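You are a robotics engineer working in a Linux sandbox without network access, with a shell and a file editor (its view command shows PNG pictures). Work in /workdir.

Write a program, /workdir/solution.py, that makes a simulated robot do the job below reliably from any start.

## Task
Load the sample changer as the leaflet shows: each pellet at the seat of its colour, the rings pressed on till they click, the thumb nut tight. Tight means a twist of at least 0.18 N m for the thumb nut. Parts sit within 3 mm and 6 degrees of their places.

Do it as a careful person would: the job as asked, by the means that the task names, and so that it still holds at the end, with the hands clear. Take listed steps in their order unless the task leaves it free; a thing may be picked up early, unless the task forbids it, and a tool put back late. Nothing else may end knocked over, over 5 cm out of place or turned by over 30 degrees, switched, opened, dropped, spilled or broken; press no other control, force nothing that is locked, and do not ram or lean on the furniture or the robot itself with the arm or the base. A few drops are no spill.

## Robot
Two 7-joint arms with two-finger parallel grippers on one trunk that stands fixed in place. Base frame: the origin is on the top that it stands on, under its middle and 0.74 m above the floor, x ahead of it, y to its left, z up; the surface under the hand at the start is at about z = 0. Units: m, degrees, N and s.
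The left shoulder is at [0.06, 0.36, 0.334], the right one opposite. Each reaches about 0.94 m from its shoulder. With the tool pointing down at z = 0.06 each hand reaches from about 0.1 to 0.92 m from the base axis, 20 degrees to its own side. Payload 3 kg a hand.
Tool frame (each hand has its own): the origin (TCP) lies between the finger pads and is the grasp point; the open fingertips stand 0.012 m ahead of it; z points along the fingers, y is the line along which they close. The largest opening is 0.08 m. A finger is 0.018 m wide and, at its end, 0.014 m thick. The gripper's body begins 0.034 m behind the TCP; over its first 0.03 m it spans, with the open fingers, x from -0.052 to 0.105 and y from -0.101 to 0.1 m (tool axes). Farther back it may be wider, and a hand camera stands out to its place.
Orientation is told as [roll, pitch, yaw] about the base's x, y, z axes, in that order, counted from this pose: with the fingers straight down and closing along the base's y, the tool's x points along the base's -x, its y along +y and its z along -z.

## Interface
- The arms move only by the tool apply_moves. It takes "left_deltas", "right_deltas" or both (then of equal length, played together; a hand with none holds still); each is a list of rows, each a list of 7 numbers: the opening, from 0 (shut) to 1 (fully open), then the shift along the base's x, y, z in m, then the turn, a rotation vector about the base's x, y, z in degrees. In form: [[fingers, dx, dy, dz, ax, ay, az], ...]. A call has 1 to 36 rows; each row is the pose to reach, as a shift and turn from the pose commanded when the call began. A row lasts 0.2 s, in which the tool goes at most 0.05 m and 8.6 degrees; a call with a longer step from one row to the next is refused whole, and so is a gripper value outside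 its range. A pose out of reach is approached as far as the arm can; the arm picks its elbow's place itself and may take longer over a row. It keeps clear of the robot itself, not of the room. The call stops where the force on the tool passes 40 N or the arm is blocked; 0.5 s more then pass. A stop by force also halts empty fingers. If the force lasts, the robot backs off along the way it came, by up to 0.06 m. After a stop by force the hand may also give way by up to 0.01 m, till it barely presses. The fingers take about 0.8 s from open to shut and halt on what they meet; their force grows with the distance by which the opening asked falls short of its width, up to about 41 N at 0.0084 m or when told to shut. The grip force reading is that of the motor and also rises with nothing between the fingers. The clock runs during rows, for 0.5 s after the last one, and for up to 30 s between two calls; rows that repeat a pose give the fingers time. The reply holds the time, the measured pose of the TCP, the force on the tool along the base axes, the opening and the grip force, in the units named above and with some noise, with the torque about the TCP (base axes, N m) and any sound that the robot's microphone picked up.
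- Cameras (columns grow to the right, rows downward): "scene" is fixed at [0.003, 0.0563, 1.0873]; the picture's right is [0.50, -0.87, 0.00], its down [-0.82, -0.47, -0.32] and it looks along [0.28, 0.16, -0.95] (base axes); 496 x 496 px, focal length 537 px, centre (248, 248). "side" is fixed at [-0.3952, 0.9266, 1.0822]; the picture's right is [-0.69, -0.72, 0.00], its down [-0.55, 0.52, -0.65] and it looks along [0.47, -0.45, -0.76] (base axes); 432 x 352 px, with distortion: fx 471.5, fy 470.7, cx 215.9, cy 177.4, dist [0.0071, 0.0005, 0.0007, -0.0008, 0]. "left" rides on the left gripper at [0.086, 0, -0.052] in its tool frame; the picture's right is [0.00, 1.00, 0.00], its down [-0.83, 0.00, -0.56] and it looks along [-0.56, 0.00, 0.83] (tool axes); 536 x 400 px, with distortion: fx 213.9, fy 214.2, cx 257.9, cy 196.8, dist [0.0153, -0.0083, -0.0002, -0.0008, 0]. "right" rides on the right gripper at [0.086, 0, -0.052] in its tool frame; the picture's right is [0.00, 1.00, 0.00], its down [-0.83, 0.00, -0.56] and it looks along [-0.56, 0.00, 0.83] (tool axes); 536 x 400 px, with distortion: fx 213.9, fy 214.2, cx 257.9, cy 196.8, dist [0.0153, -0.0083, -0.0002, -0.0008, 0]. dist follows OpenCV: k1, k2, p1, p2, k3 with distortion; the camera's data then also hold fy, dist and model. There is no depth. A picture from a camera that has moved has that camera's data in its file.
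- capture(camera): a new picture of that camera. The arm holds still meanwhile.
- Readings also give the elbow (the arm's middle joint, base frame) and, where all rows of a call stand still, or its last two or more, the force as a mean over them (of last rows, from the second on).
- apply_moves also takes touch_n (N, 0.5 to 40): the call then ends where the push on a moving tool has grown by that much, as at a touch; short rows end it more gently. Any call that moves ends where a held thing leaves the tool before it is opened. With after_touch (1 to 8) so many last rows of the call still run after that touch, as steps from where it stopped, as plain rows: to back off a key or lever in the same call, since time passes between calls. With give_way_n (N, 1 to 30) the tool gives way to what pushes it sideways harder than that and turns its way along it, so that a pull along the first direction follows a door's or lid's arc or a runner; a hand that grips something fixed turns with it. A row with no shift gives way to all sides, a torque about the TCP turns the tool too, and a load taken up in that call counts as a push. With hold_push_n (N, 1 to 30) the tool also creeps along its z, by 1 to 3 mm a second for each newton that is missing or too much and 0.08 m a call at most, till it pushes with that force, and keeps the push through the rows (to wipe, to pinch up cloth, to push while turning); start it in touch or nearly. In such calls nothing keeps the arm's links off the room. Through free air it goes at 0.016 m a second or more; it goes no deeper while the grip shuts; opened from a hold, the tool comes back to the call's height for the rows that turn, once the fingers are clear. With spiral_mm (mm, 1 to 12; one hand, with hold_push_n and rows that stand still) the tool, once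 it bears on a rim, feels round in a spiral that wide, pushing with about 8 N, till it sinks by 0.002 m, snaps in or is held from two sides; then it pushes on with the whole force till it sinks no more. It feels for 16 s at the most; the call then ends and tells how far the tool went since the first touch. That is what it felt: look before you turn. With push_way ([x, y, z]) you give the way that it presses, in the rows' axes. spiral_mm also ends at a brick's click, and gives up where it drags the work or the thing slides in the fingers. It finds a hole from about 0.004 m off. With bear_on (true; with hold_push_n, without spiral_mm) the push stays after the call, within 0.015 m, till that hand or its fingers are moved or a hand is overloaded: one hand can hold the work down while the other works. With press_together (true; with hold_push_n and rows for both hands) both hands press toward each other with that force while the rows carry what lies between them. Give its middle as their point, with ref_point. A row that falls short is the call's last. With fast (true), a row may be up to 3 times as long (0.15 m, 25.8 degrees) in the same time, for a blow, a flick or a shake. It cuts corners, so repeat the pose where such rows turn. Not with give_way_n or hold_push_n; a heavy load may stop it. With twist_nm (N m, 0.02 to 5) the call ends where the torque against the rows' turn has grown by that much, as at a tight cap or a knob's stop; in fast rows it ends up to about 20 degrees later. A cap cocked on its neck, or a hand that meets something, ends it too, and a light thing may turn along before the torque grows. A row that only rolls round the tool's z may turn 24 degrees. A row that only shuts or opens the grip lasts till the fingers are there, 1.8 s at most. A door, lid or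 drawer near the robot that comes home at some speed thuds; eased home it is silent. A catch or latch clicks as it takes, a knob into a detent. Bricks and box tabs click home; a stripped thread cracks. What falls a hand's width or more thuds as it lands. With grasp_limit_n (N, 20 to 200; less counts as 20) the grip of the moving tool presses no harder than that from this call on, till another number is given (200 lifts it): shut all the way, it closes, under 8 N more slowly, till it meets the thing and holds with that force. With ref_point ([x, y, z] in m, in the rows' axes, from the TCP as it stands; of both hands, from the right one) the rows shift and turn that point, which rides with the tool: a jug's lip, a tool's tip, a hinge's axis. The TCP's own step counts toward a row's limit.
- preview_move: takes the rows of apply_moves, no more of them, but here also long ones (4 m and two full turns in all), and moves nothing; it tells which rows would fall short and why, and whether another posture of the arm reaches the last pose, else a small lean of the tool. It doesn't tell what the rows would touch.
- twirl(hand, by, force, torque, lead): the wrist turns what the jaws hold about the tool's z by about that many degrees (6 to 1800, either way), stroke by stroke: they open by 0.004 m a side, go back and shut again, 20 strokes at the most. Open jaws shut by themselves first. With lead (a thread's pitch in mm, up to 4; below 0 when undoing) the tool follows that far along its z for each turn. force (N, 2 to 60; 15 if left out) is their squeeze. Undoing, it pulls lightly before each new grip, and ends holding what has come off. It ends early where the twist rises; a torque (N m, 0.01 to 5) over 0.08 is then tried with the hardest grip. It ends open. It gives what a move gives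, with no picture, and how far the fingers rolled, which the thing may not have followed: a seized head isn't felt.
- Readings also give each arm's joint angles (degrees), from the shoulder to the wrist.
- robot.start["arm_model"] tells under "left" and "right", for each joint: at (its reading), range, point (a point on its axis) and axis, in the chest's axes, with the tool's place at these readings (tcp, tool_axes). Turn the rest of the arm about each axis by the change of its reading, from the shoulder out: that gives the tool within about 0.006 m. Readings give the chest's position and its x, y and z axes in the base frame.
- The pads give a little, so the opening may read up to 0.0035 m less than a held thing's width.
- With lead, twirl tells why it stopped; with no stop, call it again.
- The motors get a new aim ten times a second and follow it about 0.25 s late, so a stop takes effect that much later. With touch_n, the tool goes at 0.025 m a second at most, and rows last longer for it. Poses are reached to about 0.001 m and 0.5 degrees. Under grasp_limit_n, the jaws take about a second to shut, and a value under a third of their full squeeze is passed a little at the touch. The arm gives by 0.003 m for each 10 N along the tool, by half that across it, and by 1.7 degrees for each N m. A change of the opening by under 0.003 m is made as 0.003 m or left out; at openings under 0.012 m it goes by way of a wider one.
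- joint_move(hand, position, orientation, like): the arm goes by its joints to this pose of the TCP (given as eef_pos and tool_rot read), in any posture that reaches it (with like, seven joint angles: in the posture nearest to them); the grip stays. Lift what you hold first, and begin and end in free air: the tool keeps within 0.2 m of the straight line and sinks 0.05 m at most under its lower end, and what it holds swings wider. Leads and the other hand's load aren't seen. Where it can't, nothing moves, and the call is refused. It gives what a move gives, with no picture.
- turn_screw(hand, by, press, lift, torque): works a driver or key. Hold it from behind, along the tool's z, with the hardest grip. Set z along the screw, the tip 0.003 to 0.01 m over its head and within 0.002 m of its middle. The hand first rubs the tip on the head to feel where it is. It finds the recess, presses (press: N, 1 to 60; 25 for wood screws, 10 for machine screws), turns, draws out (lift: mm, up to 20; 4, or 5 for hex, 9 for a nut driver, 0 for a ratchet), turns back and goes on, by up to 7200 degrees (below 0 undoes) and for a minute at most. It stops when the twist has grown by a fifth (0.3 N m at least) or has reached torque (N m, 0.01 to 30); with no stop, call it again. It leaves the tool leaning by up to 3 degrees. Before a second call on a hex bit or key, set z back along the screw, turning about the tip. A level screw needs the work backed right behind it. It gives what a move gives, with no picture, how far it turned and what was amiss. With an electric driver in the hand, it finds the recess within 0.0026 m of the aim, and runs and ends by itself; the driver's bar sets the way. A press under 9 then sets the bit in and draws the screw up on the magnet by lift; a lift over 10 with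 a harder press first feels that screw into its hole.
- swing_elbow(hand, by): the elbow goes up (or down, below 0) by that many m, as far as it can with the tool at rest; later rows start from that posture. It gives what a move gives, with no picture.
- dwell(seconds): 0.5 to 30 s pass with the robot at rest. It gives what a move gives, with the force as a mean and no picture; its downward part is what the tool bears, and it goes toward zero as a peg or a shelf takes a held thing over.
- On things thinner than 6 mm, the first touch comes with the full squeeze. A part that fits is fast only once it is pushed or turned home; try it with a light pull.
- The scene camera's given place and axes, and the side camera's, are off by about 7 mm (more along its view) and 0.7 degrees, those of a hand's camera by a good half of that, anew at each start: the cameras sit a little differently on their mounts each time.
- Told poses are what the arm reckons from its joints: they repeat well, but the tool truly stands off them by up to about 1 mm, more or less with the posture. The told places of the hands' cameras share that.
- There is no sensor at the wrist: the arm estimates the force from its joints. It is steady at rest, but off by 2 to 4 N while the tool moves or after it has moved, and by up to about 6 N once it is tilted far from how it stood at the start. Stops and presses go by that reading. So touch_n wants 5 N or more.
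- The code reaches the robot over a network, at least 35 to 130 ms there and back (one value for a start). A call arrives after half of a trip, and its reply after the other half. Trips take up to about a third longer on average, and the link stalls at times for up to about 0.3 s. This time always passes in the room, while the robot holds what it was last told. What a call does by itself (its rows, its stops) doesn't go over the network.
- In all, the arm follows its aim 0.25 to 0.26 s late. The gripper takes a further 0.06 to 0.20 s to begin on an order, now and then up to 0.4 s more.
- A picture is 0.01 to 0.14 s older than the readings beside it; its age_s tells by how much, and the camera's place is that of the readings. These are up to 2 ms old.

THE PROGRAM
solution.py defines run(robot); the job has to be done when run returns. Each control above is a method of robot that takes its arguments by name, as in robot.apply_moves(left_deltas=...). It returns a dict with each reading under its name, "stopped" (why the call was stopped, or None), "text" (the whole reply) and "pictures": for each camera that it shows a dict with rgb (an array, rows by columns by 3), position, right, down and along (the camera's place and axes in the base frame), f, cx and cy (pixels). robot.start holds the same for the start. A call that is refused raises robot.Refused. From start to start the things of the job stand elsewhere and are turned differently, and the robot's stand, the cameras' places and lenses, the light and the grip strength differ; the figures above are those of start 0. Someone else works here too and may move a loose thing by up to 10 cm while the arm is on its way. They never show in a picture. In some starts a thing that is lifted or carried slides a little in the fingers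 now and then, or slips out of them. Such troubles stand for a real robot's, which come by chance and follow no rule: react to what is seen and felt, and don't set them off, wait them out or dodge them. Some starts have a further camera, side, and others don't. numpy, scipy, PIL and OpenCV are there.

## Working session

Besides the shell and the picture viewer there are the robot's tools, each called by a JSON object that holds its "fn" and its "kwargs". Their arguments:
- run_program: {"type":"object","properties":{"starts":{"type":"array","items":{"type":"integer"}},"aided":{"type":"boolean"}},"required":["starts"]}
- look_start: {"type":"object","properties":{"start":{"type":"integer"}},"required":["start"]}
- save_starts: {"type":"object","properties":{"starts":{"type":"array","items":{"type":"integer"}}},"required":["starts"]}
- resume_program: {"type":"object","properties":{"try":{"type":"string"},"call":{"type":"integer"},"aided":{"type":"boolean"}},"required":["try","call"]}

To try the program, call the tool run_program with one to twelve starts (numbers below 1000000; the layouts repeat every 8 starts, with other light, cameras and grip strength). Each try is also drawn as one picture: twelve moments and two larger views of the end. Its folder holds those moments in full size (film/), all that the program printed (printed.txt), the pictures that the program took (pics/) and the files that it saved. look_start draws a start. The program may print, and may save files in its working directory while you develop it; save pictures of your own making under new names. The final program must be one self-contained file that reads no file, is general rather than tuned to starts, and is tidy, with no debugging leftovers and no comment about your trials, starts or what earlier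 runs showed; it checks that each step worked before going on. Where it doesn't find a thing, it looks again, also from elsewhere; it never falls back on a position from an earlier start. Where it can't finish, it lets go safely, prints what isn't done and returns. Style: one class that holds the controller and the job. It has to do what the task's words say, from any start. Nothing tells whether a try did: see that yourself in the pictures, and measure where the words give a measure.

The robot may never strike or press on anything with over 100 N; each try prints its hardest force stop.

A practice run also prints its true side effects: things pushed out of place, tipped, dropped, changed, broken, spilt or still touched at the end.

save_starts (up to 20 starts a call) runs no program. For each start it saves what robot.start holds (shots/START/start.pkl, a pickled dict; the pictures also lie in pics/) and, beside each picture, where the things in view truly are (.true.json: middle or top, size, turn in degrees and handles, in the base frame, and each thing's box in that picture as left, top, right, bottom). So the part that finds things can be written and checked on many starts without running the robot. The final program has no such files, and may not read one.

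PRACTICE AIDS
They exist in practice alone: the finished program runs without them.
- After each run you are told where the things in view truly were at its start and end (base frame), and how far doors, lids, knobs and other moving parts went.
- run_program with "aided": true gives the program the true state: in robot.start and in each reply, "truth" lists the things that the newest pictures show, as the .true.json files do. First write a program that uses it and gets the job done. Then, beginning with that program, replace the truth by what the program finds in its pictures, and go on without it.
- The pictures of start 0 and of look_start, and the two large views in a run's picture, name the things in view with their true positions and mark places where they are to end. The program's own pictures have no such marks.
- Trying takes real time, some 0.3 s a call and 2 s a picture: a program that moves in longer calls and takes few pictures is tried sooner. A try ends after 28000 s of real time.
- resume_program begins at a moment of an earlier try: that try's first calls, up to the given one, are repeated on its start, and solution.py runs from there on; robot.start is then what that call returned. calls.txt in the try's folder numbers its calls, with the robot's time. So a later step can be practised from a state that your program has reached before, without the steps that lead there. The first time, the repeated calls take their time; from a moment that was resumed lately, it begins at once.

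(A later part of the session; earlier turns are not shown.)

```bash
cd /workdir; ls; wc -l src/*; cat mis.py; cat m1.py; cat devtail.py
```

```text
__pycache__
ba.py
ba2.py
build.py
chk.py
chk2.py
dev0.py
devtail.py
dims.py
e1.py
e2.py
e3.py
e4.py
e5.py
e6.py
e7.py
e8.py
e9.py
ed.py
fake.py
geo.py
hist.py
k0.py
kt.py
kt2.py
lib.py
m1.py
mis.py
mk_grips.py
mk_takes.py
mont.py
off.py
pics
pp.py
probe_guard.py
rp.py
rt.sh
runs
shots
show.py
solution.py
src
st1.py
start0
t1.py
t10.py
t11.py
t12.py
t13.py
t14.py
t15.py
t16.py
t17.py
t18.py
t19.py
t2.py
t20.py
t21.py
t22.py
t23.py
t24.py
t25.py
t26.py
t27.py
t28.py
t29.py
t3.py
t4.py
t5.py
t6.py
t7.py
t8.py
t9.py
t_ch.py
t_d2.py
t_det.py
t_dim.py
t_grip.py
t_leaf.py
t_plan.py
t_plan2.py
t_pole.py
t_room.py
t_route.py
t_stat.py
t_tab.py
t_takes.py
tmp
topview.py
truth.py
v1.py
vw.py
    56 src/a_const.py
    44 src/a_head.py
    44 src/a_init.py
   100 src/b_kin.py
   237 src/c_view.py
   387 src/d_find.py
   272 src/e_plan.py
   269 src/f_move.py
   497 src/g_job.py
  1906 total

def _drop(J, kind, gi, pitch, z, where, rng):
    """takes a part of a kind and lets it fall"""
    grip = J.grips_for(kind)[gi]
    opts = [(J.ways_to_take(a, p, grip).cost.min(initial=60), i, n) for i, p in enumerate(J.parts) if p.kind == kind for n, a in J.arms.items()]
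    _, i, n = min(opts); arm, part = J.arms[n], J.parts[i]
    site = [s for s in J.sites_of(kind) if J.belongs(part, s)][0]
    J.take(arm, part, grip, site)
    if where is None:
        cols = np.vstack([J.columns()] + [[[*m[:2], .03, 0]] for m in _DROPPED]); sp = J.cells * [1, 1, 0]
        room = np.minimum((cdist(sp[:, :2], cols[:, :2]) - cols[:, 2]).min(1), cdist(sp, sp[~J.bare]).min(1))
        sp = sp[(room > .065) & J.on_table(sp, .17)]
        sp = sp[np.argsort(abs(np.linalg.norm((sp - arm.shoulder)[:, :2], axis=1) - .42) + .3 * np.linalg.norm(sp - arm.pos, axis=1))][:90:3]
    else:
        sp = [np.r_[where(J)[:2], 0]]
    for spot in sp:
        tools = [J.attitude(y, np.radians(pitch)) for y in np.radians(np.arange(0, 360, 20))]
        q = np.vstack([J.postures(arm, spot + (z + .04) * UP - (t @ TOOL_DOWN @ grip[:3]) * [1, 1, 0], t, .4) for t in tools])
        ways = J.descents(arm, q, -.04 * UP, .06, arm.held)
        if ways.cost.min(initial=9) < 5: break
    J.go(arm, ways); top = arm.pos.copy()
    J.move(arm, arm.pos - .04 * UP, step=.005, touch_n=6)
    held, arm.held = arm.held, None
    J.set_fingers(arm, .07); J.reach(arm, top + .02 * UP)
    _DROPPED.append(spot)
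    return held, spot
_DROPPED = []
def _seat(i, dx=0, dy=0): return lambda J: J.place_of('cup', i) + [dx, dy, 0]
def _mid(dx=0, dy=0): return lambda J: J.place_of('nut', 5) + [dx, dy, 0]
def _cases(J, plan):
    rng = np.random.default_rng(1)
    for p in plan:
        try:
            held, spot = _drop(J, *p, rng)
            views, ns = [], []
            for k in range(3):
                views.append(J.look_at(spot, views)); ns.append(J.robot.n)
            J.follow_changer(views[-1])
            _pk.dump({k: v for k, v in vars(J).items() if k not in ('robot', 'survey')}, open('state%d.pkl' % ns[0], 'wb'))
            _w('case', held.kind, held.colour, *ns, *np.round(spot[:2], 3))
        except (RuntimeError, ValueError) as e:
            print(p[:4], e)
            for a in J.arms.values():
                if a.held: J.set_aside(a)
def mischief(J):
    _cases(J, [('cup', 10, 110, .085, None), ('cup', 4, 60, .032, None), ('ring', 10, 110, .085, None), ('ring', 4, 60, .032, None),
               ('pellet', 4, 60, .03, None), ('spacer', 2, 50, .035, None), ('nut', 10, 110, .085, None),
               ('cup', 0, 0, .075, _seat(0, .012, 0)), ('pellet', 0, 10, .11, _mid(0, .012)), ('ring', 0, 0, .1, _seat(3, 0, .02)),
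               ('cup', 0, 25, .16, _mid(.0, -.015)), ('ring', 0, 0, .09, _mid(-.088, 0))])


# ======== development harness ========
import pickle as _pk, time as _tm, traceback as _tb, os as _os
np.set_printoptions(suppress=True, linewidth=250, precision=4)
_LOG = [None]
def _w(*a):
    if _LOG[0]: print(*a, file=_LOG[0], flush=True)
def _f(x, d=0):
    if isinstance(x, Bag):
        if hasattr(x, 'shoulder'): return x.name
        if hasattr(x, 'image'): return 'view%s' % getattr(x, 'n', '')
        if hasattr(x, 'top'): return 'ways(%d,%s)' % (len(x.cost), np.round(x.cost.min(initial=99), 1))
        return '{' + ' '.join('%s=%s' % (k, _f(v)) for k, v in vars(x).items()) + '}'
    if isinstance(x, np.ndarray): return str(np.round(x, 4)).replace('\n', '') if x.size < 11 else 'arr%s' % (x.shape,)
    if isinstance(x, (list, tuple)): return '(' + ', '.join(_f(v) for v in x[:7]) + ')'
    if isinstance(x, (float, np.floating)): return '%.4g' % x
    return str(x)[:200]
class _Rec:
    def __init__(s, robot):
        s.r = robot; s.start = robot.start; s.Refused = robot.Refused; s.n = 0; s.pics = 0
        s.f = open('rec.pkl', 'wb') if type(robot).__name__ != 'Replay' else None
        s.dump('start', {}, robot.start)
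    def dump(s, name, kw, o):
        if s.f is None: return
        if isinstance(o, dict):
            o = dict(o); o['pictures'] = {k: dict(p, rgb=cv2.imencode('.png', p['rgb'])[1]) for k, p in o.get('pictures', {}).items()}
        _pk.dump((name, kw, o), s.f); s.f.flush()
    def __getattr__(s, name):
        def call(**kw):
            s.n += 1; t = _tm.time()
            try: o = getattr(s.r, name)(**kw)
            except s.Refused as e:
                s.dump(name, kw, str(e)); _w('   #%d %s REFUSED %s' % (s.n, name, e)); raise
            s.dump(name, kw, o)
            h = kw.get('hand') or ('left' if 'left_deltas' in kw else 'right' if 'right_deltas' in kw else None)
            if h:
                rows = kw.get(h + '_deltas')
                a = ('n%d g%.2f d%s' % (len(rows), rows[-1][0], np.round(np.array(rows[-1][1:4]) * 1e3, 1)) if rows else
                     'dq%s' % np.round(np.array(o[h + '_joint angles']) - kw['like']).astype(int) if 'like' in kw else '')
                opt = {k: v for k, v in kw.items() if k not in ('hand', h + '_deltas', 'like', 'position', 'orientation')}
                ex = {k: v for k, v in o.items() if not k.startswith(('left_', 'right_', 'chest')) and k not in ('text', 'time', 'pictures', 'stopped', 'truth') and 'allow' not in k}
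                _w('   #%d t%.0f r%.1f %s %s %s %s -> %s %s F%s w%.4f %s %s' % (s.n, o['time'], _tm.time() - t, name[:5], h[0], a, opt or '',
                   np.round(np.array(o[h + '_eef_pos']) * 1e3, 1), np.array(o[h + '_tool_rot']), np.array(o[h + '_ft_force']), o[h + '_gripper_width'], 'STOP ' + str(o['stopped']) if o['stopped'] else '', ex or ''))
            return o
        return call
def _wrap(name, enter=False):
    fn = getattr(SampleChangerJob, name, None)
    if fn is None: return
    def g(self, *a, **k):
        t = _tm.process_time()
        if enter: _w('>', name, _f(a))
        try: r = fn(self, *a, **k)
        except RuntimeError as e:
            _w('!', name, e); raise
        if name == 'look': r.n = self.robot.n; return r
        if name == 'take_stock':
            _w(' =', name, _f(a), a[0].name, {k: sum(p.kind == k for p in self.parts) for k in SHAPES}); return r
        if name == 'survey':
            _w(' = table', _f(self.table), 'leaflet', _f(self.leaflet), 'changer', _f(self.changer))
            for p in self.parts: _w('     ', _f(p))
        if name == 'calibrate': _w('     cal', _f(a[0].calibration))
        if name == 'route' and r is not None: return r
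        if not enter or r is not None: _w(' =', name, '' if enter else _f(a[:2]), '->', _f(r) if name != 'route' else r and len(r), 'cpu%.1f' % (_tm.process_time() - t))
        return r
    setattr(SampleChangerJob, name, g)
for _n in 'survey take place set_aside calibrate_hand tighten press_ring search_changer make_way look_elsewhere look_at make_room slide_changer slide_back recover rescue review'.split(): _wrap(_n, True)
for _n in 'look take_stock choose fit_part fit_changer measure_grip calibrate route inspect'.split(): _wrap(_n)
_choose = SampleChangerJob.choose
def _saving(self, *a):
    if self.robot.f is not None:
        _pk.dump({k: v for k, v in vars(self).items() if k not in ('robot', 'survey')}, open('state%d.pkl' % self.robot.n, 'wb'))
        _w('state', self.robot.n)
    return _choose(self, *a)
SampleChangerJob.choose = _saving
_spot = SampleChangerJob.spot_changer
def _quiet(self, *a, **k):
    f, _LOG[0] = _LOG[0], None
    try: return _spot(self, *a, **k)
    finally: _LOG[0] = f
SampleChangerJob.spot_changer = _quiet
def run(robot):
    _LOG[0] = open('log.txt', 'w'); t = _tm.time()
    rec = _Rec(robot)
    try:
        if RESUME:
            job = SampleChangerJob.__new__(SampleChangerJob); job.missing = []; job.hemmed = None; job.slid = np.zeros(3); vars(job).update(_pk.load(open(RESUME, 'rb'))); job.robot = rec
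            job.survey = lambda: None
        else:
            job = SampleChangerJob(rec)
        globals().get('mischief', SampleChangerJob.run)(job)
    except BaseException:
        _w(_tb.format_exc()); print(_tb.format_exc()[-600:])
    print('calls', rec.n, 'real %.0f cpu %.0f' % (_tm.time() - t, _tm.process_time()))
```

{"fn": "resume_program", "kwargs": {"try": "019_start104", "call": 65}}

```text
start 104: the program ran to its end; ended at 412 s after 177 calls; force stops 0; side effects: changer knob is still touched; picture: runs/025_start104/film.png
truly, at the start (base frame, m): sample changer middle [0.237, 0.25, 0.046], turned -103.0 degrees; sample cup middle [0.214, 0.411, 0.01], turned -94.0 degrees; blue pellet middle [0.404, 0.387, 0.012], turned -91.0 degrees; sample cup middle [0.136, 0.476, 0.01], turned -80.0 degrees; red pellet middle [0.397, 0.558, 0.012], turned -91.0 degrees; sample cup middle [0.295, 0.576, 0.01], turned -92.0 degrees; green pellet middle [0.395, 0.33, 0.012], turned -91.0 degrees; sample cup middle [0.336, 0.642, 0.01], turned -117.0 degrees; yellow pellet middle [0.405, 0.501, 0.012], turned -91.0 degrees; sample cup middle [0.243, 0.707, 0.01], turned -108.0 degrees; purple pellet middle [0.396, 0.444, 0.012], turned -91.0 degrees; white spacer middle [0.416, 0.149, 0.017], turned -103.0 degrees; dust cover middle [0.425, -0.055, 0.009], turned -74.0 degrees; snap ring middle [0.088, 0.202, 0.008], turned 167.0 degrees; snap ring middle [0.26, -0.012, 0.008], turned -179.0 degrees; snap ring middle [0.085, 0.046, 0.008], turned 169.0 degrees
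truly, at the end (base frame, m): sample changer middle [0.237, 0.25, 0.046], turned -103.0 degrees; sample cup middle [0.214, 0.411, 0.01], turned -94.0 degrees; blue pellet middle [0.404, 0.387, 0.012], turned -91.0 degrees; red pellet middle [0.187, 0.785, 0.006], turned -86.0 degrees; sample cup middle [0.295, 0.576, 0.01], turned -92.0 degrees; green pellet middle [0.395, 0.33, 0.012], turned -91.0 degrees; sample cup middle [0.427, 0.662, 0.02], turned 130.0 degrees; yellow pellet middle [0.405, 0.501, 0.012], turned -91.0 degrees; sample cup middle [0.194, 0.056, 0.01], turned -177.0 degrees; purple pellet middle [0.396, 0.444, 0.012], turned -91.0 degrees; white spacer middle [0.464, -0.204, 0.01], turned -56.0 degrees; dust cover middle [0.425, -0.055, 0.009], turned -74.0 degrees; snap ring middle [0.088, 0.202, 0.008], turned 167.0 degrees; snap ring middle [0.329, 0.065, 0.008], turned -110.0 degrees; snap ring middle [0.085, 0.046, 0.008], turned 169.0 degrees; snap ring middle [0.174, -0.054, 0.008], turned -143.0 degrees
('cup', 10, 110, 0.085) the left arm finds no free way
('ring', 10, 110, 0.085) the right arm finds no free way
('nut', 10, 110, 0.085) the left arm finds no free way
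^^^^^^^^^^^^^^^^^^^^^^^^^^^^^^^^^^^^^^^^^^^^^^^^^^^^^^^^^^^^^^^^^^^^^^^^^^^^^^^^^^
               ('cup', 0, 25, .16, _mid(.0, -.015)), ('ring', 0, 0, .09, _mid(-.088, 0))])
               ^^^^^^^^^^^^^^^^^^^^^^^^^^^^^^^^^^^^^^^^^^^^^^^^^^^^^^^^^^^^^^^^^^^^^^^^^^^
  File "solution.py", line 2046, in _cases
    if a.held: J.set_aside(a)
               ~~~~~~~~~~~^^^
  File "solution.py", line 1961, in g
    try: r = fn(self, *a, **k)
             ~~^^^^^^^^^^^^^^^
  File "solution.py", line 1594, in set_aside
    raise RuntimeError("the free spot is taken")
RuntimeError: the free spot is taken

calls 177 real 246 cpu 57
```

```bash
cd /workdir; cat src/a_head.py src/a_const.py src/a_init.py src/c_view.py src/d_find.py
```

```text
"""Loads the sample changer: cups, pellets, snap rings, spacer, dust cover, thumb nut.

Lengths are in m and angles in radians unless a name or the robot's interface says degrees.
"""
from types import SimpleNamespace as Bag

import cv2
import numpy as np
from scipy.ndimage import maximum_filter
from scipy.optimize import least_squares, linear_sum_assignment
from scipy.spatial.distance import cdist
from scipy.spatial.transform import Rotation

HANDS = ("left", "right")
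UP = np.array([0.0, 0.0, 1.0])
TOOL_DOWN = np.diag([-1.0, 1.0, -1.0])

# The right arm stretched straight up, seen from its shoulder; the left arm is its mirror image.
JOINT_AXES = "zyzyzyz"
UPPER_ARM, ELBOW_OFFSET, FOREARM = 0.316, 0.0825, 0.384
JOINT_POINTS = np.array([[0, 0, 0], [0, 0, 0], [0, 0, UPPER_ARM], [ELBOW_OFFSET, 0, UPPER_ARM],
                         [0, 0, 0.7], [0, 0, 0.7], [-0.088, 0, 0.7]])
TOOL_POINT = np.array([-0.088, 0.0, 0.907])
# Balls that enclose the links: link, x, y, z, radius.
ARM_BALLS = np.array([
    [0, 0, 0, -0.16, 0.062], [0, 0, -0.01, -0.105, 0.064], [0, 0, -0.04, -0.05, 0.064],
    [0, 0, -0.025, 0, 0.06], [0, 0, -0.075, 0, 0.06],
    [1, 0, 0.025, 0, 0.06], [1, 0, 0.075, 0, 0.06], [1, 0, 0.04, 0.05, 0.064],
    [1, 0, 0.01, 0.105, 0.064], [1, 0, 0, 0.16, 0.062],
    [2, 0, 0, 0.215, 0.062], [2, 0.025, 0.015, 0.26, 0.063], [2, 0.055, 0.035, 0.29, 0.06],
    [2, 0.0825, 0.06, 0.316, 0.057], [2, 0.0825, 0, 0.316, 0.062],
    [3, 0.0825, -0.06, 0.316, 0.057], [3, 0.05, -0.035, 0.348, 0.06], [3, 0.015, -0.01, 0.39, 0.063],
    [4, 0, 0, 0.445, 0.062], [4, 0, 0.015, 0.495, 0.06], [4, 0, 0.055, 0.54, 0.047],
    [4, 0, 0.08, 0.59, 0.044], [4, 0, 0.085, 0.64, 0.046], [4, 0, 0.08, 0.7, 0.055],
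    [4, 0, 0.035, 0.7, 0.056],
    [5, 0, -0.008, 0.7, 0.056], [5, -0.045, -0.005, 0.695, 0.056], [5, -0.088, 0, 0.655, 0.052],
    [5, -0.088, 0, 0.715, 0.051]])
# Balls that enclose the gripper and its camera, in the tool frame: x, y, z, radius.
HAND_BALLS = np.array(
    [[0, 0, -0.135, 0.05], [0, 0.06, -0.118, 0.038], [0, -0.06, -0.118, 0.038],
     [-0.043, 0, -0.072, 0.02], [-0.043, 0, -0.092, 0.02], [0.055, 0, -0.073, 0.018], [0.09, 0, -0.06, 0.023]]
    + [[0, y, -0.082, 0.036] for y in np.linspace(-0.075, 0.075, 6)]
    + [[0, y, -0.053, 0.022] for y in np.linspace(-0.083, 0.083, 9)])
ELBOW_BALL, WRIST_BALL = 10, 23
# Balls for one finger, with y counted from its pad: a coarse set to plan with, a close one to mask pictures.
FINGER_BALLS = np.array([[0, 0.007, 0.002, 0.0115], [0, 0.01, -0.012, 0.013], [0, 0.02, -0.027, 0.017]])
FINGER_OUTLINE = np.array(
    [[x, 0.0075, z, 0.009] for x in (-0.004, 0.004) for z in (0.007, -0.002, -0.009)]
    + [[x, y, z, 0.012] for x in (-0.004, 0.004) for y, z in ((0.014, -0.017), (0.022, -0.027), (0.03, -0.036))])
# The stand between the arms with its mast, and the foot of an arm as seen from below its shoulder.
STAND_BALLS = np.array(
    [[0, 0, 0, 0.052], [0, 0, 0.026, 0.053], [0, 0, 0.05, 0.046], [0, 0, 0.075, 0.033], [-0.076, 0, 0.103, 0.03]]
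    + [[x, y, 0.095, 0.017] for x in np.linspace(-0.088, 0.064, 9) for y in (-0.013, 0.013)]
    + [[-0.207 * (z - 0.1), 0, z, 0.021] for z in np.arange(0.11, 0.86, 0.02)] + [[-0.13, 0, 0.93, 0.09]])
FOOT_BALLS = np.array([[0, 0, z, max(0.064, 0.075 - 0.11 * z)] for z in np.arange(0, 0.34, 0.033)]
                      + [[x, y, 0.02, 0.066] for x in (-0.05, -0.095) for y in (-0.035, 0.035)]
                      + [[-0.06, 0, 0.06, 0.07]])
# The robot by itself keeps a wider berth: these balls round a hand stay out of those round either arm's foot.
HAND_BERTH = np.array(
    [[0, y, -0.0476, 0.0272] for y in np.linspace(-0.0816, 0.0816, 7)] + [[0.088, 0, -0.0726, 0.028]]
    + [[x, 0, z, 0.0563] for x, z in ((-0.0036, -0.06), (0.002, -0.1), (0.0025, -0.15))]
    + [[0, side * y, z, size] for side in (1, -1) for y, z, size in ((0.0645, -0.116, 0.038), (0.046, -0.0025, 0.024))])
FOOT_BERTH = np.array([[x, 0, z, 0.102] for x, z in ((0, 0.076), (0, 0.127), (-0.05, 0.07), (-0.09, 0.05))])

TABLE_SIZE = (0.85, 1.36)
TABLE_TINT = 0.33
LEAFLET_SIZE = (0.42, 0.148, 0.262)
EDGE_FLOOR = 0.2

PLATE_RADIUS, PLATE_TOP, SEAT_TOP, STUD_TOP = 0.09, 0.0303, 0.035, 0.091
SEAT_CIRCLE, SEAT_INNER, SEAT_OUTER = 0.061, 0.0203, 0.0255
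HUES = {"red": 3, "yellow": 48, "green": 135, "blue": 215, "purple": 283}
# The parts in the leaflet's order, each as it stands: its size, the height of the grasp point, the heights of
# its foot when in place and where it can first meet a rim, a radius at which its top shows its colour, the height
# of its wall, the least match that counts, and its rims: radius, height, the side that shows (0 all, 1 near, -1 far).
SHAPES = {
    "cup": Bag(radius=0.02, height=0.02, grasp=0.0185, rest=0.0303, entry=SEAT_TOP, face=0.007, wall=0.014,
               least=0.5, rims=[(0.0175, 0.0197, 0), (0.01345, 0.0196, 0), (0.01345, 0.016, -1), (0.0173, 0.014, 1),
                                (0.0199, 0.0141, 1), (0.0198, 0.0007, 1)]),
    "pellet": Bag(radius=0.013, height=0.012, grasp=0.0175, rest=0.0463, entry=0.0503, face=0.007, wall=0.012,
                  least=0.75, rims=[(0.0127, 0.0116, -1), (0.0127, 0.0003, 1)]),
    "ring": Bag(radius=0.021, height=0.017, grasp=0.016, rest=0.0435, entry=0.0503, face=0.0158, wall=0.017,
                least=0.66, rims=[(0.02095, 0.0169, 0), (0.0104, 0.0169, 0), (0.021, 0.0006, 1)]),
    "spacer": Bag(radius=0.011, height=0.034, grasp=0.032, rest=0.0303, entry=STUD_TOP, face=0.008, wall=0.034,
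                  least=0.6, rims=[(0.0109, 0.034, 0), (0.00425, 0.0334, 0), (0.011, 0.0008, 1)]),
    "cover": Bag(radius=0.0158, height=0.018, grasp=0.018, rest=0.0643, entry=STUD_TOP, face=0.0105, wall=0.018,
                 least=0.6, rims=[(0.01575, 0.018, 0), (0.0045, 0.018, 0), (0.0158, 0.004, 1)]),
    "nut": Bag(radius=0.015, height=0.019, grasp=0.016, rest=0.0823, entry=STUD_TOP, face=0.007, wall=0.016,
               least=0.7, rims=[(0.0129, 0.019, 0), (0.0147, 0.0005, 1)])}
SEATS, STUD = range(5), 5
COVER_RADIUS, CARD_TOP = 0.088, 0.006

# The least room that an arm leaves to the wall, the leaflet, the stand, the other arm and the links near a shoulder.
WALL_MARGIN, LEAFLET_MARGIN, STAND_MARGIN, ARM_MARGIN, BODY_MARGIN = 0.04, 0.015, 0.005, 0.02, 0.011
FULL_OPENING, PICK_RISE, TOUCH_FORCE = 0.08, 0.055, 8
SNAP_FORCE, THREAD_PITCH = 32, 0.00125
STUD_GRIP, STUD_OPENING, SLIDE_FORCE = np.array([0, 0, -0.074, 0]), 0.03, 30
# The twist for the nut keeps below what the pads can pass on with the grip that they have.
LEAST_TWIST, MOST_TWIST, TWIST_PER_SQUEEZE = 0.22, 0.3, 0.0088
JOINT_WEIGHTS = np.array([1, 1, 0.8, 0.8, 0.5, 0.5, 0.25])


class SampleChangerJob:
    """Controller and job."""

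    def __init__(self, robot):
        self.robot = robot
        self.gains = {}
        self.table = self.leaflet = self.changer = None
        self.cells = self.unseen = self.bare = None
        self.random = np.random.default_rng(0)
        self.parts, self.missing = [], []
        self.hemmed, self.slid = None, np.zeros(3)
        self.sites = [[] for _ in range(6)]
        self.tight = False
        self.clicks = 0
        start = robot.start
        self.arms = {}
        for name in HANDS:
            model = start["arm_model"][name]
            limits = np.radians(model["range"])
            shoulder = np.array(model["point"][0]) + start["chest position"]
            self.arms[name] = Bag(name=name, mirror=np.array([1, -1 if name == "left" else 1, 1.0]),
                                  shoulder=shoulder, low=limits[:, 0], high=limits[:, 1],
                                  foot=FOOT_BALLS + [shoulder[0], shoulder[1], 0, 0],
                                  calibration=np.zeros(6), calibrated=False, held=None, fingers=1.0,
                                  stations=None, lens=None, shunned=np.zeros((0, 7)))
        self.read(start)
        for arm in self.arms.values():
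            picture = start["pictures"][arm.name]
            arm.mount_pos = arm.rot.T @ (np.array(picture["position"]) - arm.pos)
            arm.mount_rot = arm.rot.T @ self.camera_axes(picture)

    def read(self, reply):
        """Takes over the readings of a reply."""
        for name, arm in self.arms.items():
            if name + "_eef_pos" in reply:
                arm.pos = np.array(reply[name + "_eef_pos"], float)
                arm.rot = Rotation.from_euler("xyz", reply[name + "_tool_rot"], degrees=True).as_matrix() @ TOOL_DOWN
                arm.q = np.radians(reply[name + "_joint angles"])
                arm.width = reply[name + "_gripper_width"]
                arm.squeeze = reply[name + "_grasp_force"]
        self.clicks += "snap" in str(reply.get("heard"))
        return reply

    # ---------------------------------------------------------------- pictures

    @staticmethod
    def white_balance(rgb):
        """Channel gains that make grey things grey, from the two commonest tints: grey and the blue top."""
        logs = np.log(cv2.GaussianBlur(rgb.astype(np.float32), (0, 0), 1.5).reshape(-1, 3) + 4)
        tint = logs[:, 2] - logs[:, 0]
        casts = np.arange(-0.3, 0.3, 0.005)
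        sample = tint[::7, None]
        grey = np.exp(-((sample - casts) / 0.04) ** 2).mean(0)
        blue = np.exp(-((sample - casts - TABLE_TINT) / 0.06) ** 2).mean(0)
        cast = casts[np.argmax(np.log(grey + 0.004) + np.log(blue + 0.004) - ((casts + 0.04) / 0.2) ** 2)]
        neutral = np.median(logs[abs(tint - cast) < 0.05] - logs[abs(tint - cast) < 0.05, 1:2], axis=0)
        return np.exp(neutral.mean() - neutral).astype(np.float32)

    @staticmethod
    def camera_axes(picture):
        u, _, vt = np.linalg.svd(np.array([picture["right"], picture["down"], picture["along"]]).T)
        return u @ vt

    def make_view(self, name, picture):
        """A picture with its camera's pose, its edges and the pixels that the robot doesn't hide."""
        if name not in self.gains:
            self.gains[name] = self.white_balance(picture["rgb"])
        image = picture["rgb"].astype(np.float32) * self.gains[name]
        view = Bag(name=name, image=image, smooth=cv2.GaussianBlur(image, (0, 0), 0.7),
                   pos=np.array(picture["position"]), rot=self.camera_axes(picture),
                   focal=np.array([picture["f"], picture.get("fy", picture["f"])]),
                   centre=np.array([picture["cx"], picture["cy"]]) - 0.5,
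                   dist=np.array(picture.get("dist", np.zeros(5))))
        if name in HANDS:
            arm = self.arms[name]
            view.tool_pos, view.tool_rot = arm.pos.copy(), view.rot @ arm.mount_rot.T
            self.pose_camera(view, arm.calibration)
        view.flow = self.edge_field(view.smooth)
        view.past_fingers = self.unhidden(view, *self.robot_balls(name))
        view.clear = view.past_fingers.copy()
        for arm in self.arms.values():
            if arm.held:
                load = self.load_balls(arm.held, sheet=False)
                view.clear *= self.unhidden(view, arm.pos + load[:, :3] @ arm.rot.T, load[:, 3])
        return view

    def pose_camera(self, view, calibration):
        """Sets a hand camera's pose from the tool's, with a small shift and turn of the camera on its mount."""
        arm = self.arms[view.name]
        view.pos = view.tool_pos + view.tool_rot @ (arm.mount_pos + calibration[:3])
        view.rot = view.tool_rot @ Rotation.from_rotvec(calibration[3:]).as_matrix() @ arm.mount_rot

    @staticmethod
    def edge_field(image, floor=EDGE_FLOOR):
        """Per pixel a complex number: twice the gradient's angle, and a length that tends to 1 on edges."""
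        root = np.sqrt(image.clip(0) + 6)
        grad = cv2.Sobel(root, -1, 1, 0, scale=1 / 8) + 1j * cv2.Sobel(root, -1, 0, 1, scale=1 / 8)
        field = (grad ** 2).sum(2)
        return (field / (abs(field) + floor ** 2)).astype(np.complex64)

    @staticmethod
    def project(view, points):
        """Pixel column and row of points; far outside the picture for those beside or behind the camera."""
        local = (points - view.pos) @ view.rot
        depth = np.maximum(local[..., 2], 1e-6)
        x, y = local[..., 0] / depth, local[..., 1] / depth
        x, y = x.clip(-2, 2), y.clip(-2, 2)
        k1, k2, p1, p2, k3 = view.dist
        r2 = x * x + y * y
        scale = 1 + r2 * (k1 + r2 * (k2 + r2 * k3))
        bent = np.stack([x * scale + 2 * p1 * x * y + p2 * (r2 + 2 * x * x),
                         y * scale + p1 * (r2 + 2 * y * y) + 2 * p2 * x * y], -1)
        return np.where(local[..., 2:] > 1e-6, bent * view.focal + view.centre, -100.0)

    @staticmethod
    def rays(view, pixels):
        matrix = np.array([[view.focal[0], 0, view.centre[0]], [0, view.focal[1], view.centre[1]], [0, 0, 1]])
        flat = cv2.undistortPoints(np.array(pixels, float).reshape(-1, 1, 2), matrix, view.dist)[:, 0]
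        rays = np.c_[flat, np.ones(len(flat))] @ view.rot.T
        return rays / np.linalg.norm(rays, axis=1)[:, None]

    @staticmethod
    def sample(image, pixels):
        """Interpolated values of an image at an array of pixels; zero outside."""
        if np.iscomplexobj(image):
            pair = SampleChangerJob.sample(image.view(np.float32).reshape(image.shape + (2,)), pixels)
            return pair[..., 0] + 1j * pair[..., 1]
        flat = pixels.reshape(-1, 2).astype(np.float32)
        padded = np.vstack([flat, np.zeros((-len(flat) % 1024 or 1024, 2), np.float32)]).reshape(-1, 1024, 2)
        values = cv2.remap(image, padded, None, cv2.INTER_LINEAR)
        return values.reshape((-1,) + image.shape[2:])[:len(flat)].reshape(pixels.shape[:-1] + image.shape[2:])

    def robot_balls(self, camera):
        """Centres and radii of balls round all of the robot that can get in a camera's way."""
        centres, radii = [STAND_BALLS[:, :3]], [STAND_BALLS[:, 3]]
        for arm in self.arms.values():
            own = arm.name == camera
            body, size = self.balls(arm, arm.q[None])
            fingers = self.finger_balls(arm.width, fine=own)
            keep = slice(WRIST_BALL if own else None)
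            centres += [body[0, keep], arm.foot[:, :3], arm.pos + fingers[:, :3] @ arm.rot.T]
            radii += [size[keep], arm.foot[:, 3], fingers[:, 3]]
        return np.vstack(centres), np.concatenate(radii)

    def unhidden(self, view, centres, radii):
        """1 for the pixels in which none of the balls stands in front of what may stand on the table, else 0."""
        centres = centres - view.pos
        outside = np.linalg.norm(centres, axis=1) > radii + 0.005
        centres, radii = centres[outside], radii[outside]
        rows, cols = view.image.shape[:2]
        grid = np.stack(np.meshgrid(np.arange(1.5, cols, 4), np.arange(1.5, rows, 4)), -1)
        rays = self.rays(view, grid)
        along = rays @ centres.T
        chords = radii ** 2 + along ** 2 - (centres ** 2).sum(1)
        heights = view.pos[2] + (along - np.sqrt(chords.clip(0))) * rays[:, 2:]
        hidden = ((along > 0) & (chords > 0) & ((heights > 0.026) | (along < 0.14))).any(1)
< truncated lines 259-514 >
...ints)
        usable = (self.sample(view.clear, pixels) > 0.99) & (self.grain(view, points) < 0.0045)
        usable &= self.on_table(points) & ~self.behind_leaflet(view, points)
        chroma = self.hue_and_chroma(self.sample(view.smooth, pixels))[1]
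        radii = np.linalg.norm(self.grid((0, 0), 0.032, step, 0), axis=2)
        band, around = (abs(radii - 0.023) < 0.0025), (abs(radii - 0.03) < 0.002)
        rings = cv2.filter2D(chroma, -1, (band / band.sum() - around / around.sum()).astype(np.float32))
        rings = maximum_filter(rings.clip(0, 0.25) * usable, 2)
        found = []
        for angle in np.radians(np.arange(0, 72, 3.0)):
            shifts = np.round(self.seat_centres((0, 0, angle))[:, :2] / step).astype(int)
            score = sum(np.roll(rings, (-dy, -dx), (0, 1)) for dx, dy in shifts)
            _, top, _, (col, row) = cv2.minMaxLoc(score)
            found.append((top, *points[row, col, :2], angle, 0.0))
        score, *pose = max(found)
        if score < 0.35:
            return None
        pose, support = self.fit_changer(view, pose, rough=True)
        rims = self.seat_centres()[:, None] + self.circle(0.023, SEAT_TOP)[0]
        pixels = self.image_of_changer(view, pose, rims)
        hue, chroma = self.hue_and_chroma(self.sample(view.smooth, pixels))
        weights = (chroma - 0.2).clip(0) * (self.sample(view.clear, pixels) > 0.99)
        votes = ((self.hue_gaps(hue) < 22) * weights[..., None]).mean(1)
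        _, order = linear_sum_assignment(votes, maximize=True)
        if support < 0.4 or (votes[np.arange(5), order] > 0.03).sum() < 4:
            return None
        return Bag(pose=pose, support=support, colours=[list(HUES)[i] for i in order])

    def calibrate(self, arm, views, pose):
        """Fits the hand camera's place on its mount together with the changer's pose; gives that pose."""
        def image_of(view, parameters, points):
            self.pose_camera(view, parameters[4:])
            return self.image_of_changer(view, parameters, points)

        both = np.r_[pose[:3], 0, arm.calibration]
        spread = np.r_[0.01, 0.01, 0.1, 1e-4, [0.005] * 3, [0.01] * 3]
        seats = self.seat_centres() + SEAT_TOP * UP
        first = least_squares(lambda change: np.concatenate(
            [(image_of(view, both + change * spread, seats) - view.seats).ravel() for view in views] + [change]),
            np.zeros(10), loss="soft_l1").x
        both, _, _ = self.fit(views, self.changer_outline, image_of, both + first * spread, spread, (2.5, 2, 1.5),
                              rising=True)
        arm.calibration = both[4:]
        for view in views:
            self.pose_camera(view, arm.calibration)
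        return both[:4]

    # ---------------------------------------------------------------- loose parts

    def part_outline(self, kind, eye):
        """The edges of a part that show from an eye, both counted from the middle of its foot."""
        shape = SHAPES[kind]
        distance = np.hypot(eye[0], eye[1]) + 1e-9
        points, directions = [], []
        for radius, z, side in shape.rims:
            rim, along = self.circle(radius, z, 20 + int(radius * 1500))
            facing = (rim[:, :2] @ eye[:2] - radius ** 2) / radius
            shows = (side * facing > 0) | (side == 0)
            points.append(rim[shows])
            directions.append(along[shows])
        if distance > 1.5 * shape.radius:
            heights = np.arange(0.002, shape.wall - 0.001, 0.003)
            for side in (1, -1):
                angle = np.arctan2(eye[1], eye[0]) + side * np.arccos(shape.radius / distance)
                points.append(np.outer(heights, UP) + shape.radius * np.array([np.cos(angle), np.sin(angle), 0]))
                directions.append(np.tile(UP, (len(heights), 1)))
        return np.vstack(points), np.vstack(directions)

    def agreement(self, view, points, directions):
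        """How well the picture's edges run along outlines (last axis but one), from -1 to 1."""
        pixels = self.project(view, points)
        along = self.project(view, points + 1e-3 * directions) - pixels
        along = along[..., 0] + 1j * along[..., 1]
        clear = self.sample(view.clear, pixels)
        match = -(self.sample(view.flow, pixels) * np.conj(along / (abs(along) + 1e-9)) ** 2).real
        return (match * clear).sum(-1) / np.maximum(clear.sum(-1), 0.7 * clear.shape[-1])

    def in_sight(self, view, points, grain=0.0045):
        """Whether a view shows points near the table's top well enough to find parts there."""
        flat = points.reshape(-1, 3)
        good = (self.sample(view.clear, self.project(view, flat)) > 0.99) & (self.grain(view, flat) < grain)
        good &= self.on_table(flat) & ~self.behind_leaflet(view, flat) & ~self.under_robot(flat)
        if self.changer is not None:
            pose = self.changer.pose
            columns = np.vstack([[pose[0], pose[1], PLATE_RADIUS, SEAT_TOP], self.changer_columns(pose)])
            good[good] = ~self.screened(view.pos, flat[good], columns)
        return good.reshape(points.shape[:-1])

    def chances(self, view):
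        """Per cell of the table, how likely a view is to reveal a part that stands there."""
        return self.in_sight(view, self.cells) * ((0.005 - self.grain(view, self.cells)) / 0.003).clip(0, 0.9)

    def round_spots(self, view):
        """Places at the parts' height round which the edges run in circles."""
        step, level = 0.0016, 0.018
        shown = self.cells[self.in_sight(view, self.cells)]
        if not len(shown):
            return []
        low, high = shown.min(0) - 0.04, shown.max(0) + 0.04
        x, y = np.meshgrid(np.arange(low[0], high[0], step), np.arange(low[1], high[1], step))
        points = np.stack([x, y, np.full_like(x, level)], -1)
        pixels = self.project(view, points)
        floor = EDGE_FLOOR * step / self.grain(view, points).clip(0.7 * step, 2 * step)
        field = self.edge_field(self.sample(view.smooth, pixels), floor) * self.sample(view.clear, pixels)
        patch = self.grid((0, 0), 0.0256, step, 0) @ [1, 1j, 0]
        score = 0
        for radius in (0.0115, 0.014, 0.017, 0.0205):
            band = np.exp(-((abs(patch) - radius) / 0.0015) ** 2)
            kernel = band / band.sum() * np.exp(2j * np.angle(patch))
            score = np.maximum(score, cv2.filter2D(field.real, -1, kernel.real)
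                               + cv2.filter2D(field.imag, -1, kernel.imag))
        peaks = (score == maximum_filter(score, 9)) & (score > 0.27)
        spots = points[peaks][np.argsort(-score[peaks])]
        return spots[self.in_sight(view, spots)][:60]

    def colour_round(self, view, centre, radius):
        """The colours along a level circle, where the view shows it."""
        pixels = self.project(view, centre + self.circle(radius, 0, 24)[0])
        clear = self.sample(view.clear, pixels) > 0.5
        return self.sample(view.smooth, pixels[clear] if clear.any() else pixels)

    def colour_of(self, view, kind, foot):
        """The name of the colour that a part at this place has, or None if it can't be of that kind."""
        shape = SHAPES[kind]
        face = self.colour_round(view, foot + shape.height * UP, shape.face)
        hue, chroma = self.hue_and_chroma(np.median(face, 0))
        if kind == "pellet":
            name = list(HUES)[self.hue_gaps(hue).argmin()]
            return name if self.hue_gaps(hue).min() < 28 and chroma > (0.38 if name == "blue" else 0.2) else None
        top = np.median(face.mean(1))
        middle = np.median(self.colour_round(view, foot + shape.height * UP, 0.001).mean(1))
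        ground = np.percentile(self.colour_round(view, foot + 0.004 * UP, shape.radius + 0.011).mean(1), 65)
        if kind in ("ring", "nut"):
            return "black" if top < 0.7 * ground and chroma < 0.3 else None
        bored = middle < 0.88 * top
        return "grey" if top > 0.5 * ground and chroma < 0.24 and bored == (kind != "cup") else None

    def match_part(self, view, kind, foot, reach=3):
        """The best match for a kind of part within a few pixels of a place, or None."""
        grain = float(self.grain(view, foot))
        step = np.clip(grain, 0.0007, 0.0015)
        shifts = self.grid((0, 0), reach * step, step, 0).reshape(-1, 1, 3)
        points, directions = self.part_outline(kind, view.pos - foot)
        scores = self.agreement(view, foot + shifts + points, directions)
        foot = foot + shifts[scores.argmax(), 0]
        colour = self.colour_of(view, kind, foot) if scores.max() > 0.8 * SHAPES[kind].least else None
        if colour is None:
            return None
        return Bag(kind=kind, colour=colour, foot=foot, score=scores.max() - SHAPES[kind].least, missed=0,
                   error=grain + self.camera_error(view))

    def camera_error(self, view):
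        if view.name not in HANDS:
            return 0.018
        return 0.001 if self.arms[view.name].calibrated else 0.008

    def detect(self, view):
        """The loose parts that a view shows standing on the table or the card."""
        options = []
        for spot in self.round_spots(view):
            hue, chroma = self.hue_and_chroma(np.median(self.colour_round(view, spot - 0.012 * UP, 0.024), 0))
            on_card = not (chroma > 0.14 and abs(hue - HUES["blue"]) < 25)
            for kind, shape in SHAPES.items():
                base = CARD_TOP if kind == "pellet" and on_card else 0.0
                for level in (shape.height, min(shape.height, 0.018) - 0.005):
                    point = view.pos + (spot - view.pos) * (view.pos[2] - base - level) / (view.pos[2] - spot[2])
                    options.append(self.match_part(view, kind, point - level * UP))
        parts = []
        for part in sorted((part for part in options if part and part.score > 0),
                           key=lambda part: -part.score - SHAPES[part.kind].least):
            if not any(self.overlap(part, other) for other in parts):
                parts.append(part)
        return parts

    @staticmethod
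    def overlap(part, other):
        apart = np.linalg.norm(part.foot[:2] - other.foot[:2])
        return apart < SHAPES[part.kind].radius + SHAPES[other.kind].radius - 0.003

    def take_stock(self, view):
        """Brings the list of loose parts up to date with a view."""
        seen = self.detect(view)
        self.unseen *= 1 - self.chances(view)
        costs = np.array([[(np.linalg.norm(old.foot[:2] - new.foot[:2]) + 0.012 * (old.kind != new.kind))
                           / (0.022 + old.error + new.error) for new in seen] for old in self.parts])
        costs = costs.reshape(len(self.parts), len(seen))
        pairs = {i: j for i, j in zip(*linear_sum_assignment(costs.clip(0, 1))) if costs[i, j] < 1}
        for i, old in enumerate(self.parts):
            if i in pairs:
                new = seen[pairs[i]]
                moved = np.linalg.norm(old.foot[:2] - new.foot[:2]) > 2 * (old.error + new.error)
                if new.error < 1.2 * old.error or moved:
                    vars(old).update(vars(new))
            elif self.in_sight(view, old.foot + self.circle(0.025 + old.error, 0.012, 10)[0], 0.0028).all():
                old.missed += 1
        self.parts = [part for part in self.parts if part.missed < 2
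                      and np.linalg.norm(part.foot[:2] - self.changer.pose[:2]) > PLATE_RADIUS]
        self.parts += [new for j, new in enumerate(seen) if j not in pairs.values()
                       and not any(self.overlap(new, old) and old.error < new.error for old in self.parts)]

    def fit_part(self, views, kind, foot, spread=(0.002, 0.002, 0.0007)):
        """The middle of an upright part's foot by its edges, and the share of its outline that fits."""
        foot, support, _ = self.fit(views, lambda view, foot: self.part_outline(kind, view.pos - foot),
                                    lambda view, foot, points: self.project(view, foot + points),
                                    foot, spread, (3, 2, 1.5))
        return foot, support

    def locate(self, view, kind, foot, reach):
        """Like fit_part, for a part that may be some way off: of the best few matches, the one that fits best."""
        shifts = self.grid((0, 0), reach, 0.0008, 0)
        points, directions = self.part_outline(kind, view.pos - foot)
        scores = self.agreement(view, foot + shifts[:, :, None] + points, directions)
        peaks = scores == maximum_filter(scores, 3)
        fits = [self.fit_part([view], kind, foot + shift) for shift in shifts[peaks][np.argsort(-scores[peaks])[:3]]]
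        return max(fits, key=lambda fit: fit[1] + self.agreement(view, fit[0] + points, directions))

    def held_points(self, grip, points):
        """A held part's points as seen from the TCP, in axes that are level while the tool points down.

        A grip is the middle of the part's foot in those axes, and its lean about the jaws' line.
        """
        grip = np.asarray(grip)
        return points @ np.swapaxes(self.turn("y", grip[..., 3]), -1, -2) + grip[..., None, :3]

    def measure_grip(self, view, held):
        """How a part sits between the fingers, and the share of its outline that fits.

        A slide along the part's axis is the likely change; any other has to fit clearly better.
        """
        view = Bag(**vars(view) | {"clear": view.past_fingers})
        level = view.tool_rot @ TOOL_DOWN

        def outline(_, grip):
            eye = ((view.pos - view.tool_pos) @ level - grip[:3]) @ self.turn("y", grip[3])
            return self.part_outline(held.kind, eye)

        def image_of(_, grip, points):
            return self.project(view, view.tool_pos + self.held_points(grip, points) @ level.T)

        def best_of(grips, spread):
            placed = self.held_points(grips, points) @ level.T
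            ahead = self.held_points(grips, points + directions) @ level.T
            scores = self.agreement(view, view.tool_pos + placed, ahead - placed)
            scores -= np.linalg.norm((grips - held.grip) * [12, 0, 12, 0.4], axis=1)
            grip, support, _ = self.fit([view], outline, image_of, grips[scores.argmax()], spread, (2, 1.5))
            return grip, support

        points, directions = outline(view, held.grip)
        down = np.r_[self.turn("y", held.grip[3]) @ -UP, 0]
        slid = best_of(held.grip + np.outer(np.arange(0, 0.009, 0.0005), down), (0.0003, 0.0007, 0.0003, 0.003))
        turned = best_of(np.array([[*(self.turn("y", lean) @ held.grip[:3] + [x, 0, z]), held.grip[3] + lean]
                                   for lean in np.radians([0, -4, 4, -8, 8, -12, 12, -17, 17, -23, 23])
                                   for x, z, _ in self.grid((0, 0), 0.009, 0.001, 0).reshape(-1, 3)]),
                         (0.001, 0.0007, 0.001, 0.03))
        return turned if turned[1] > slid[1] + 0.22 else slid
```

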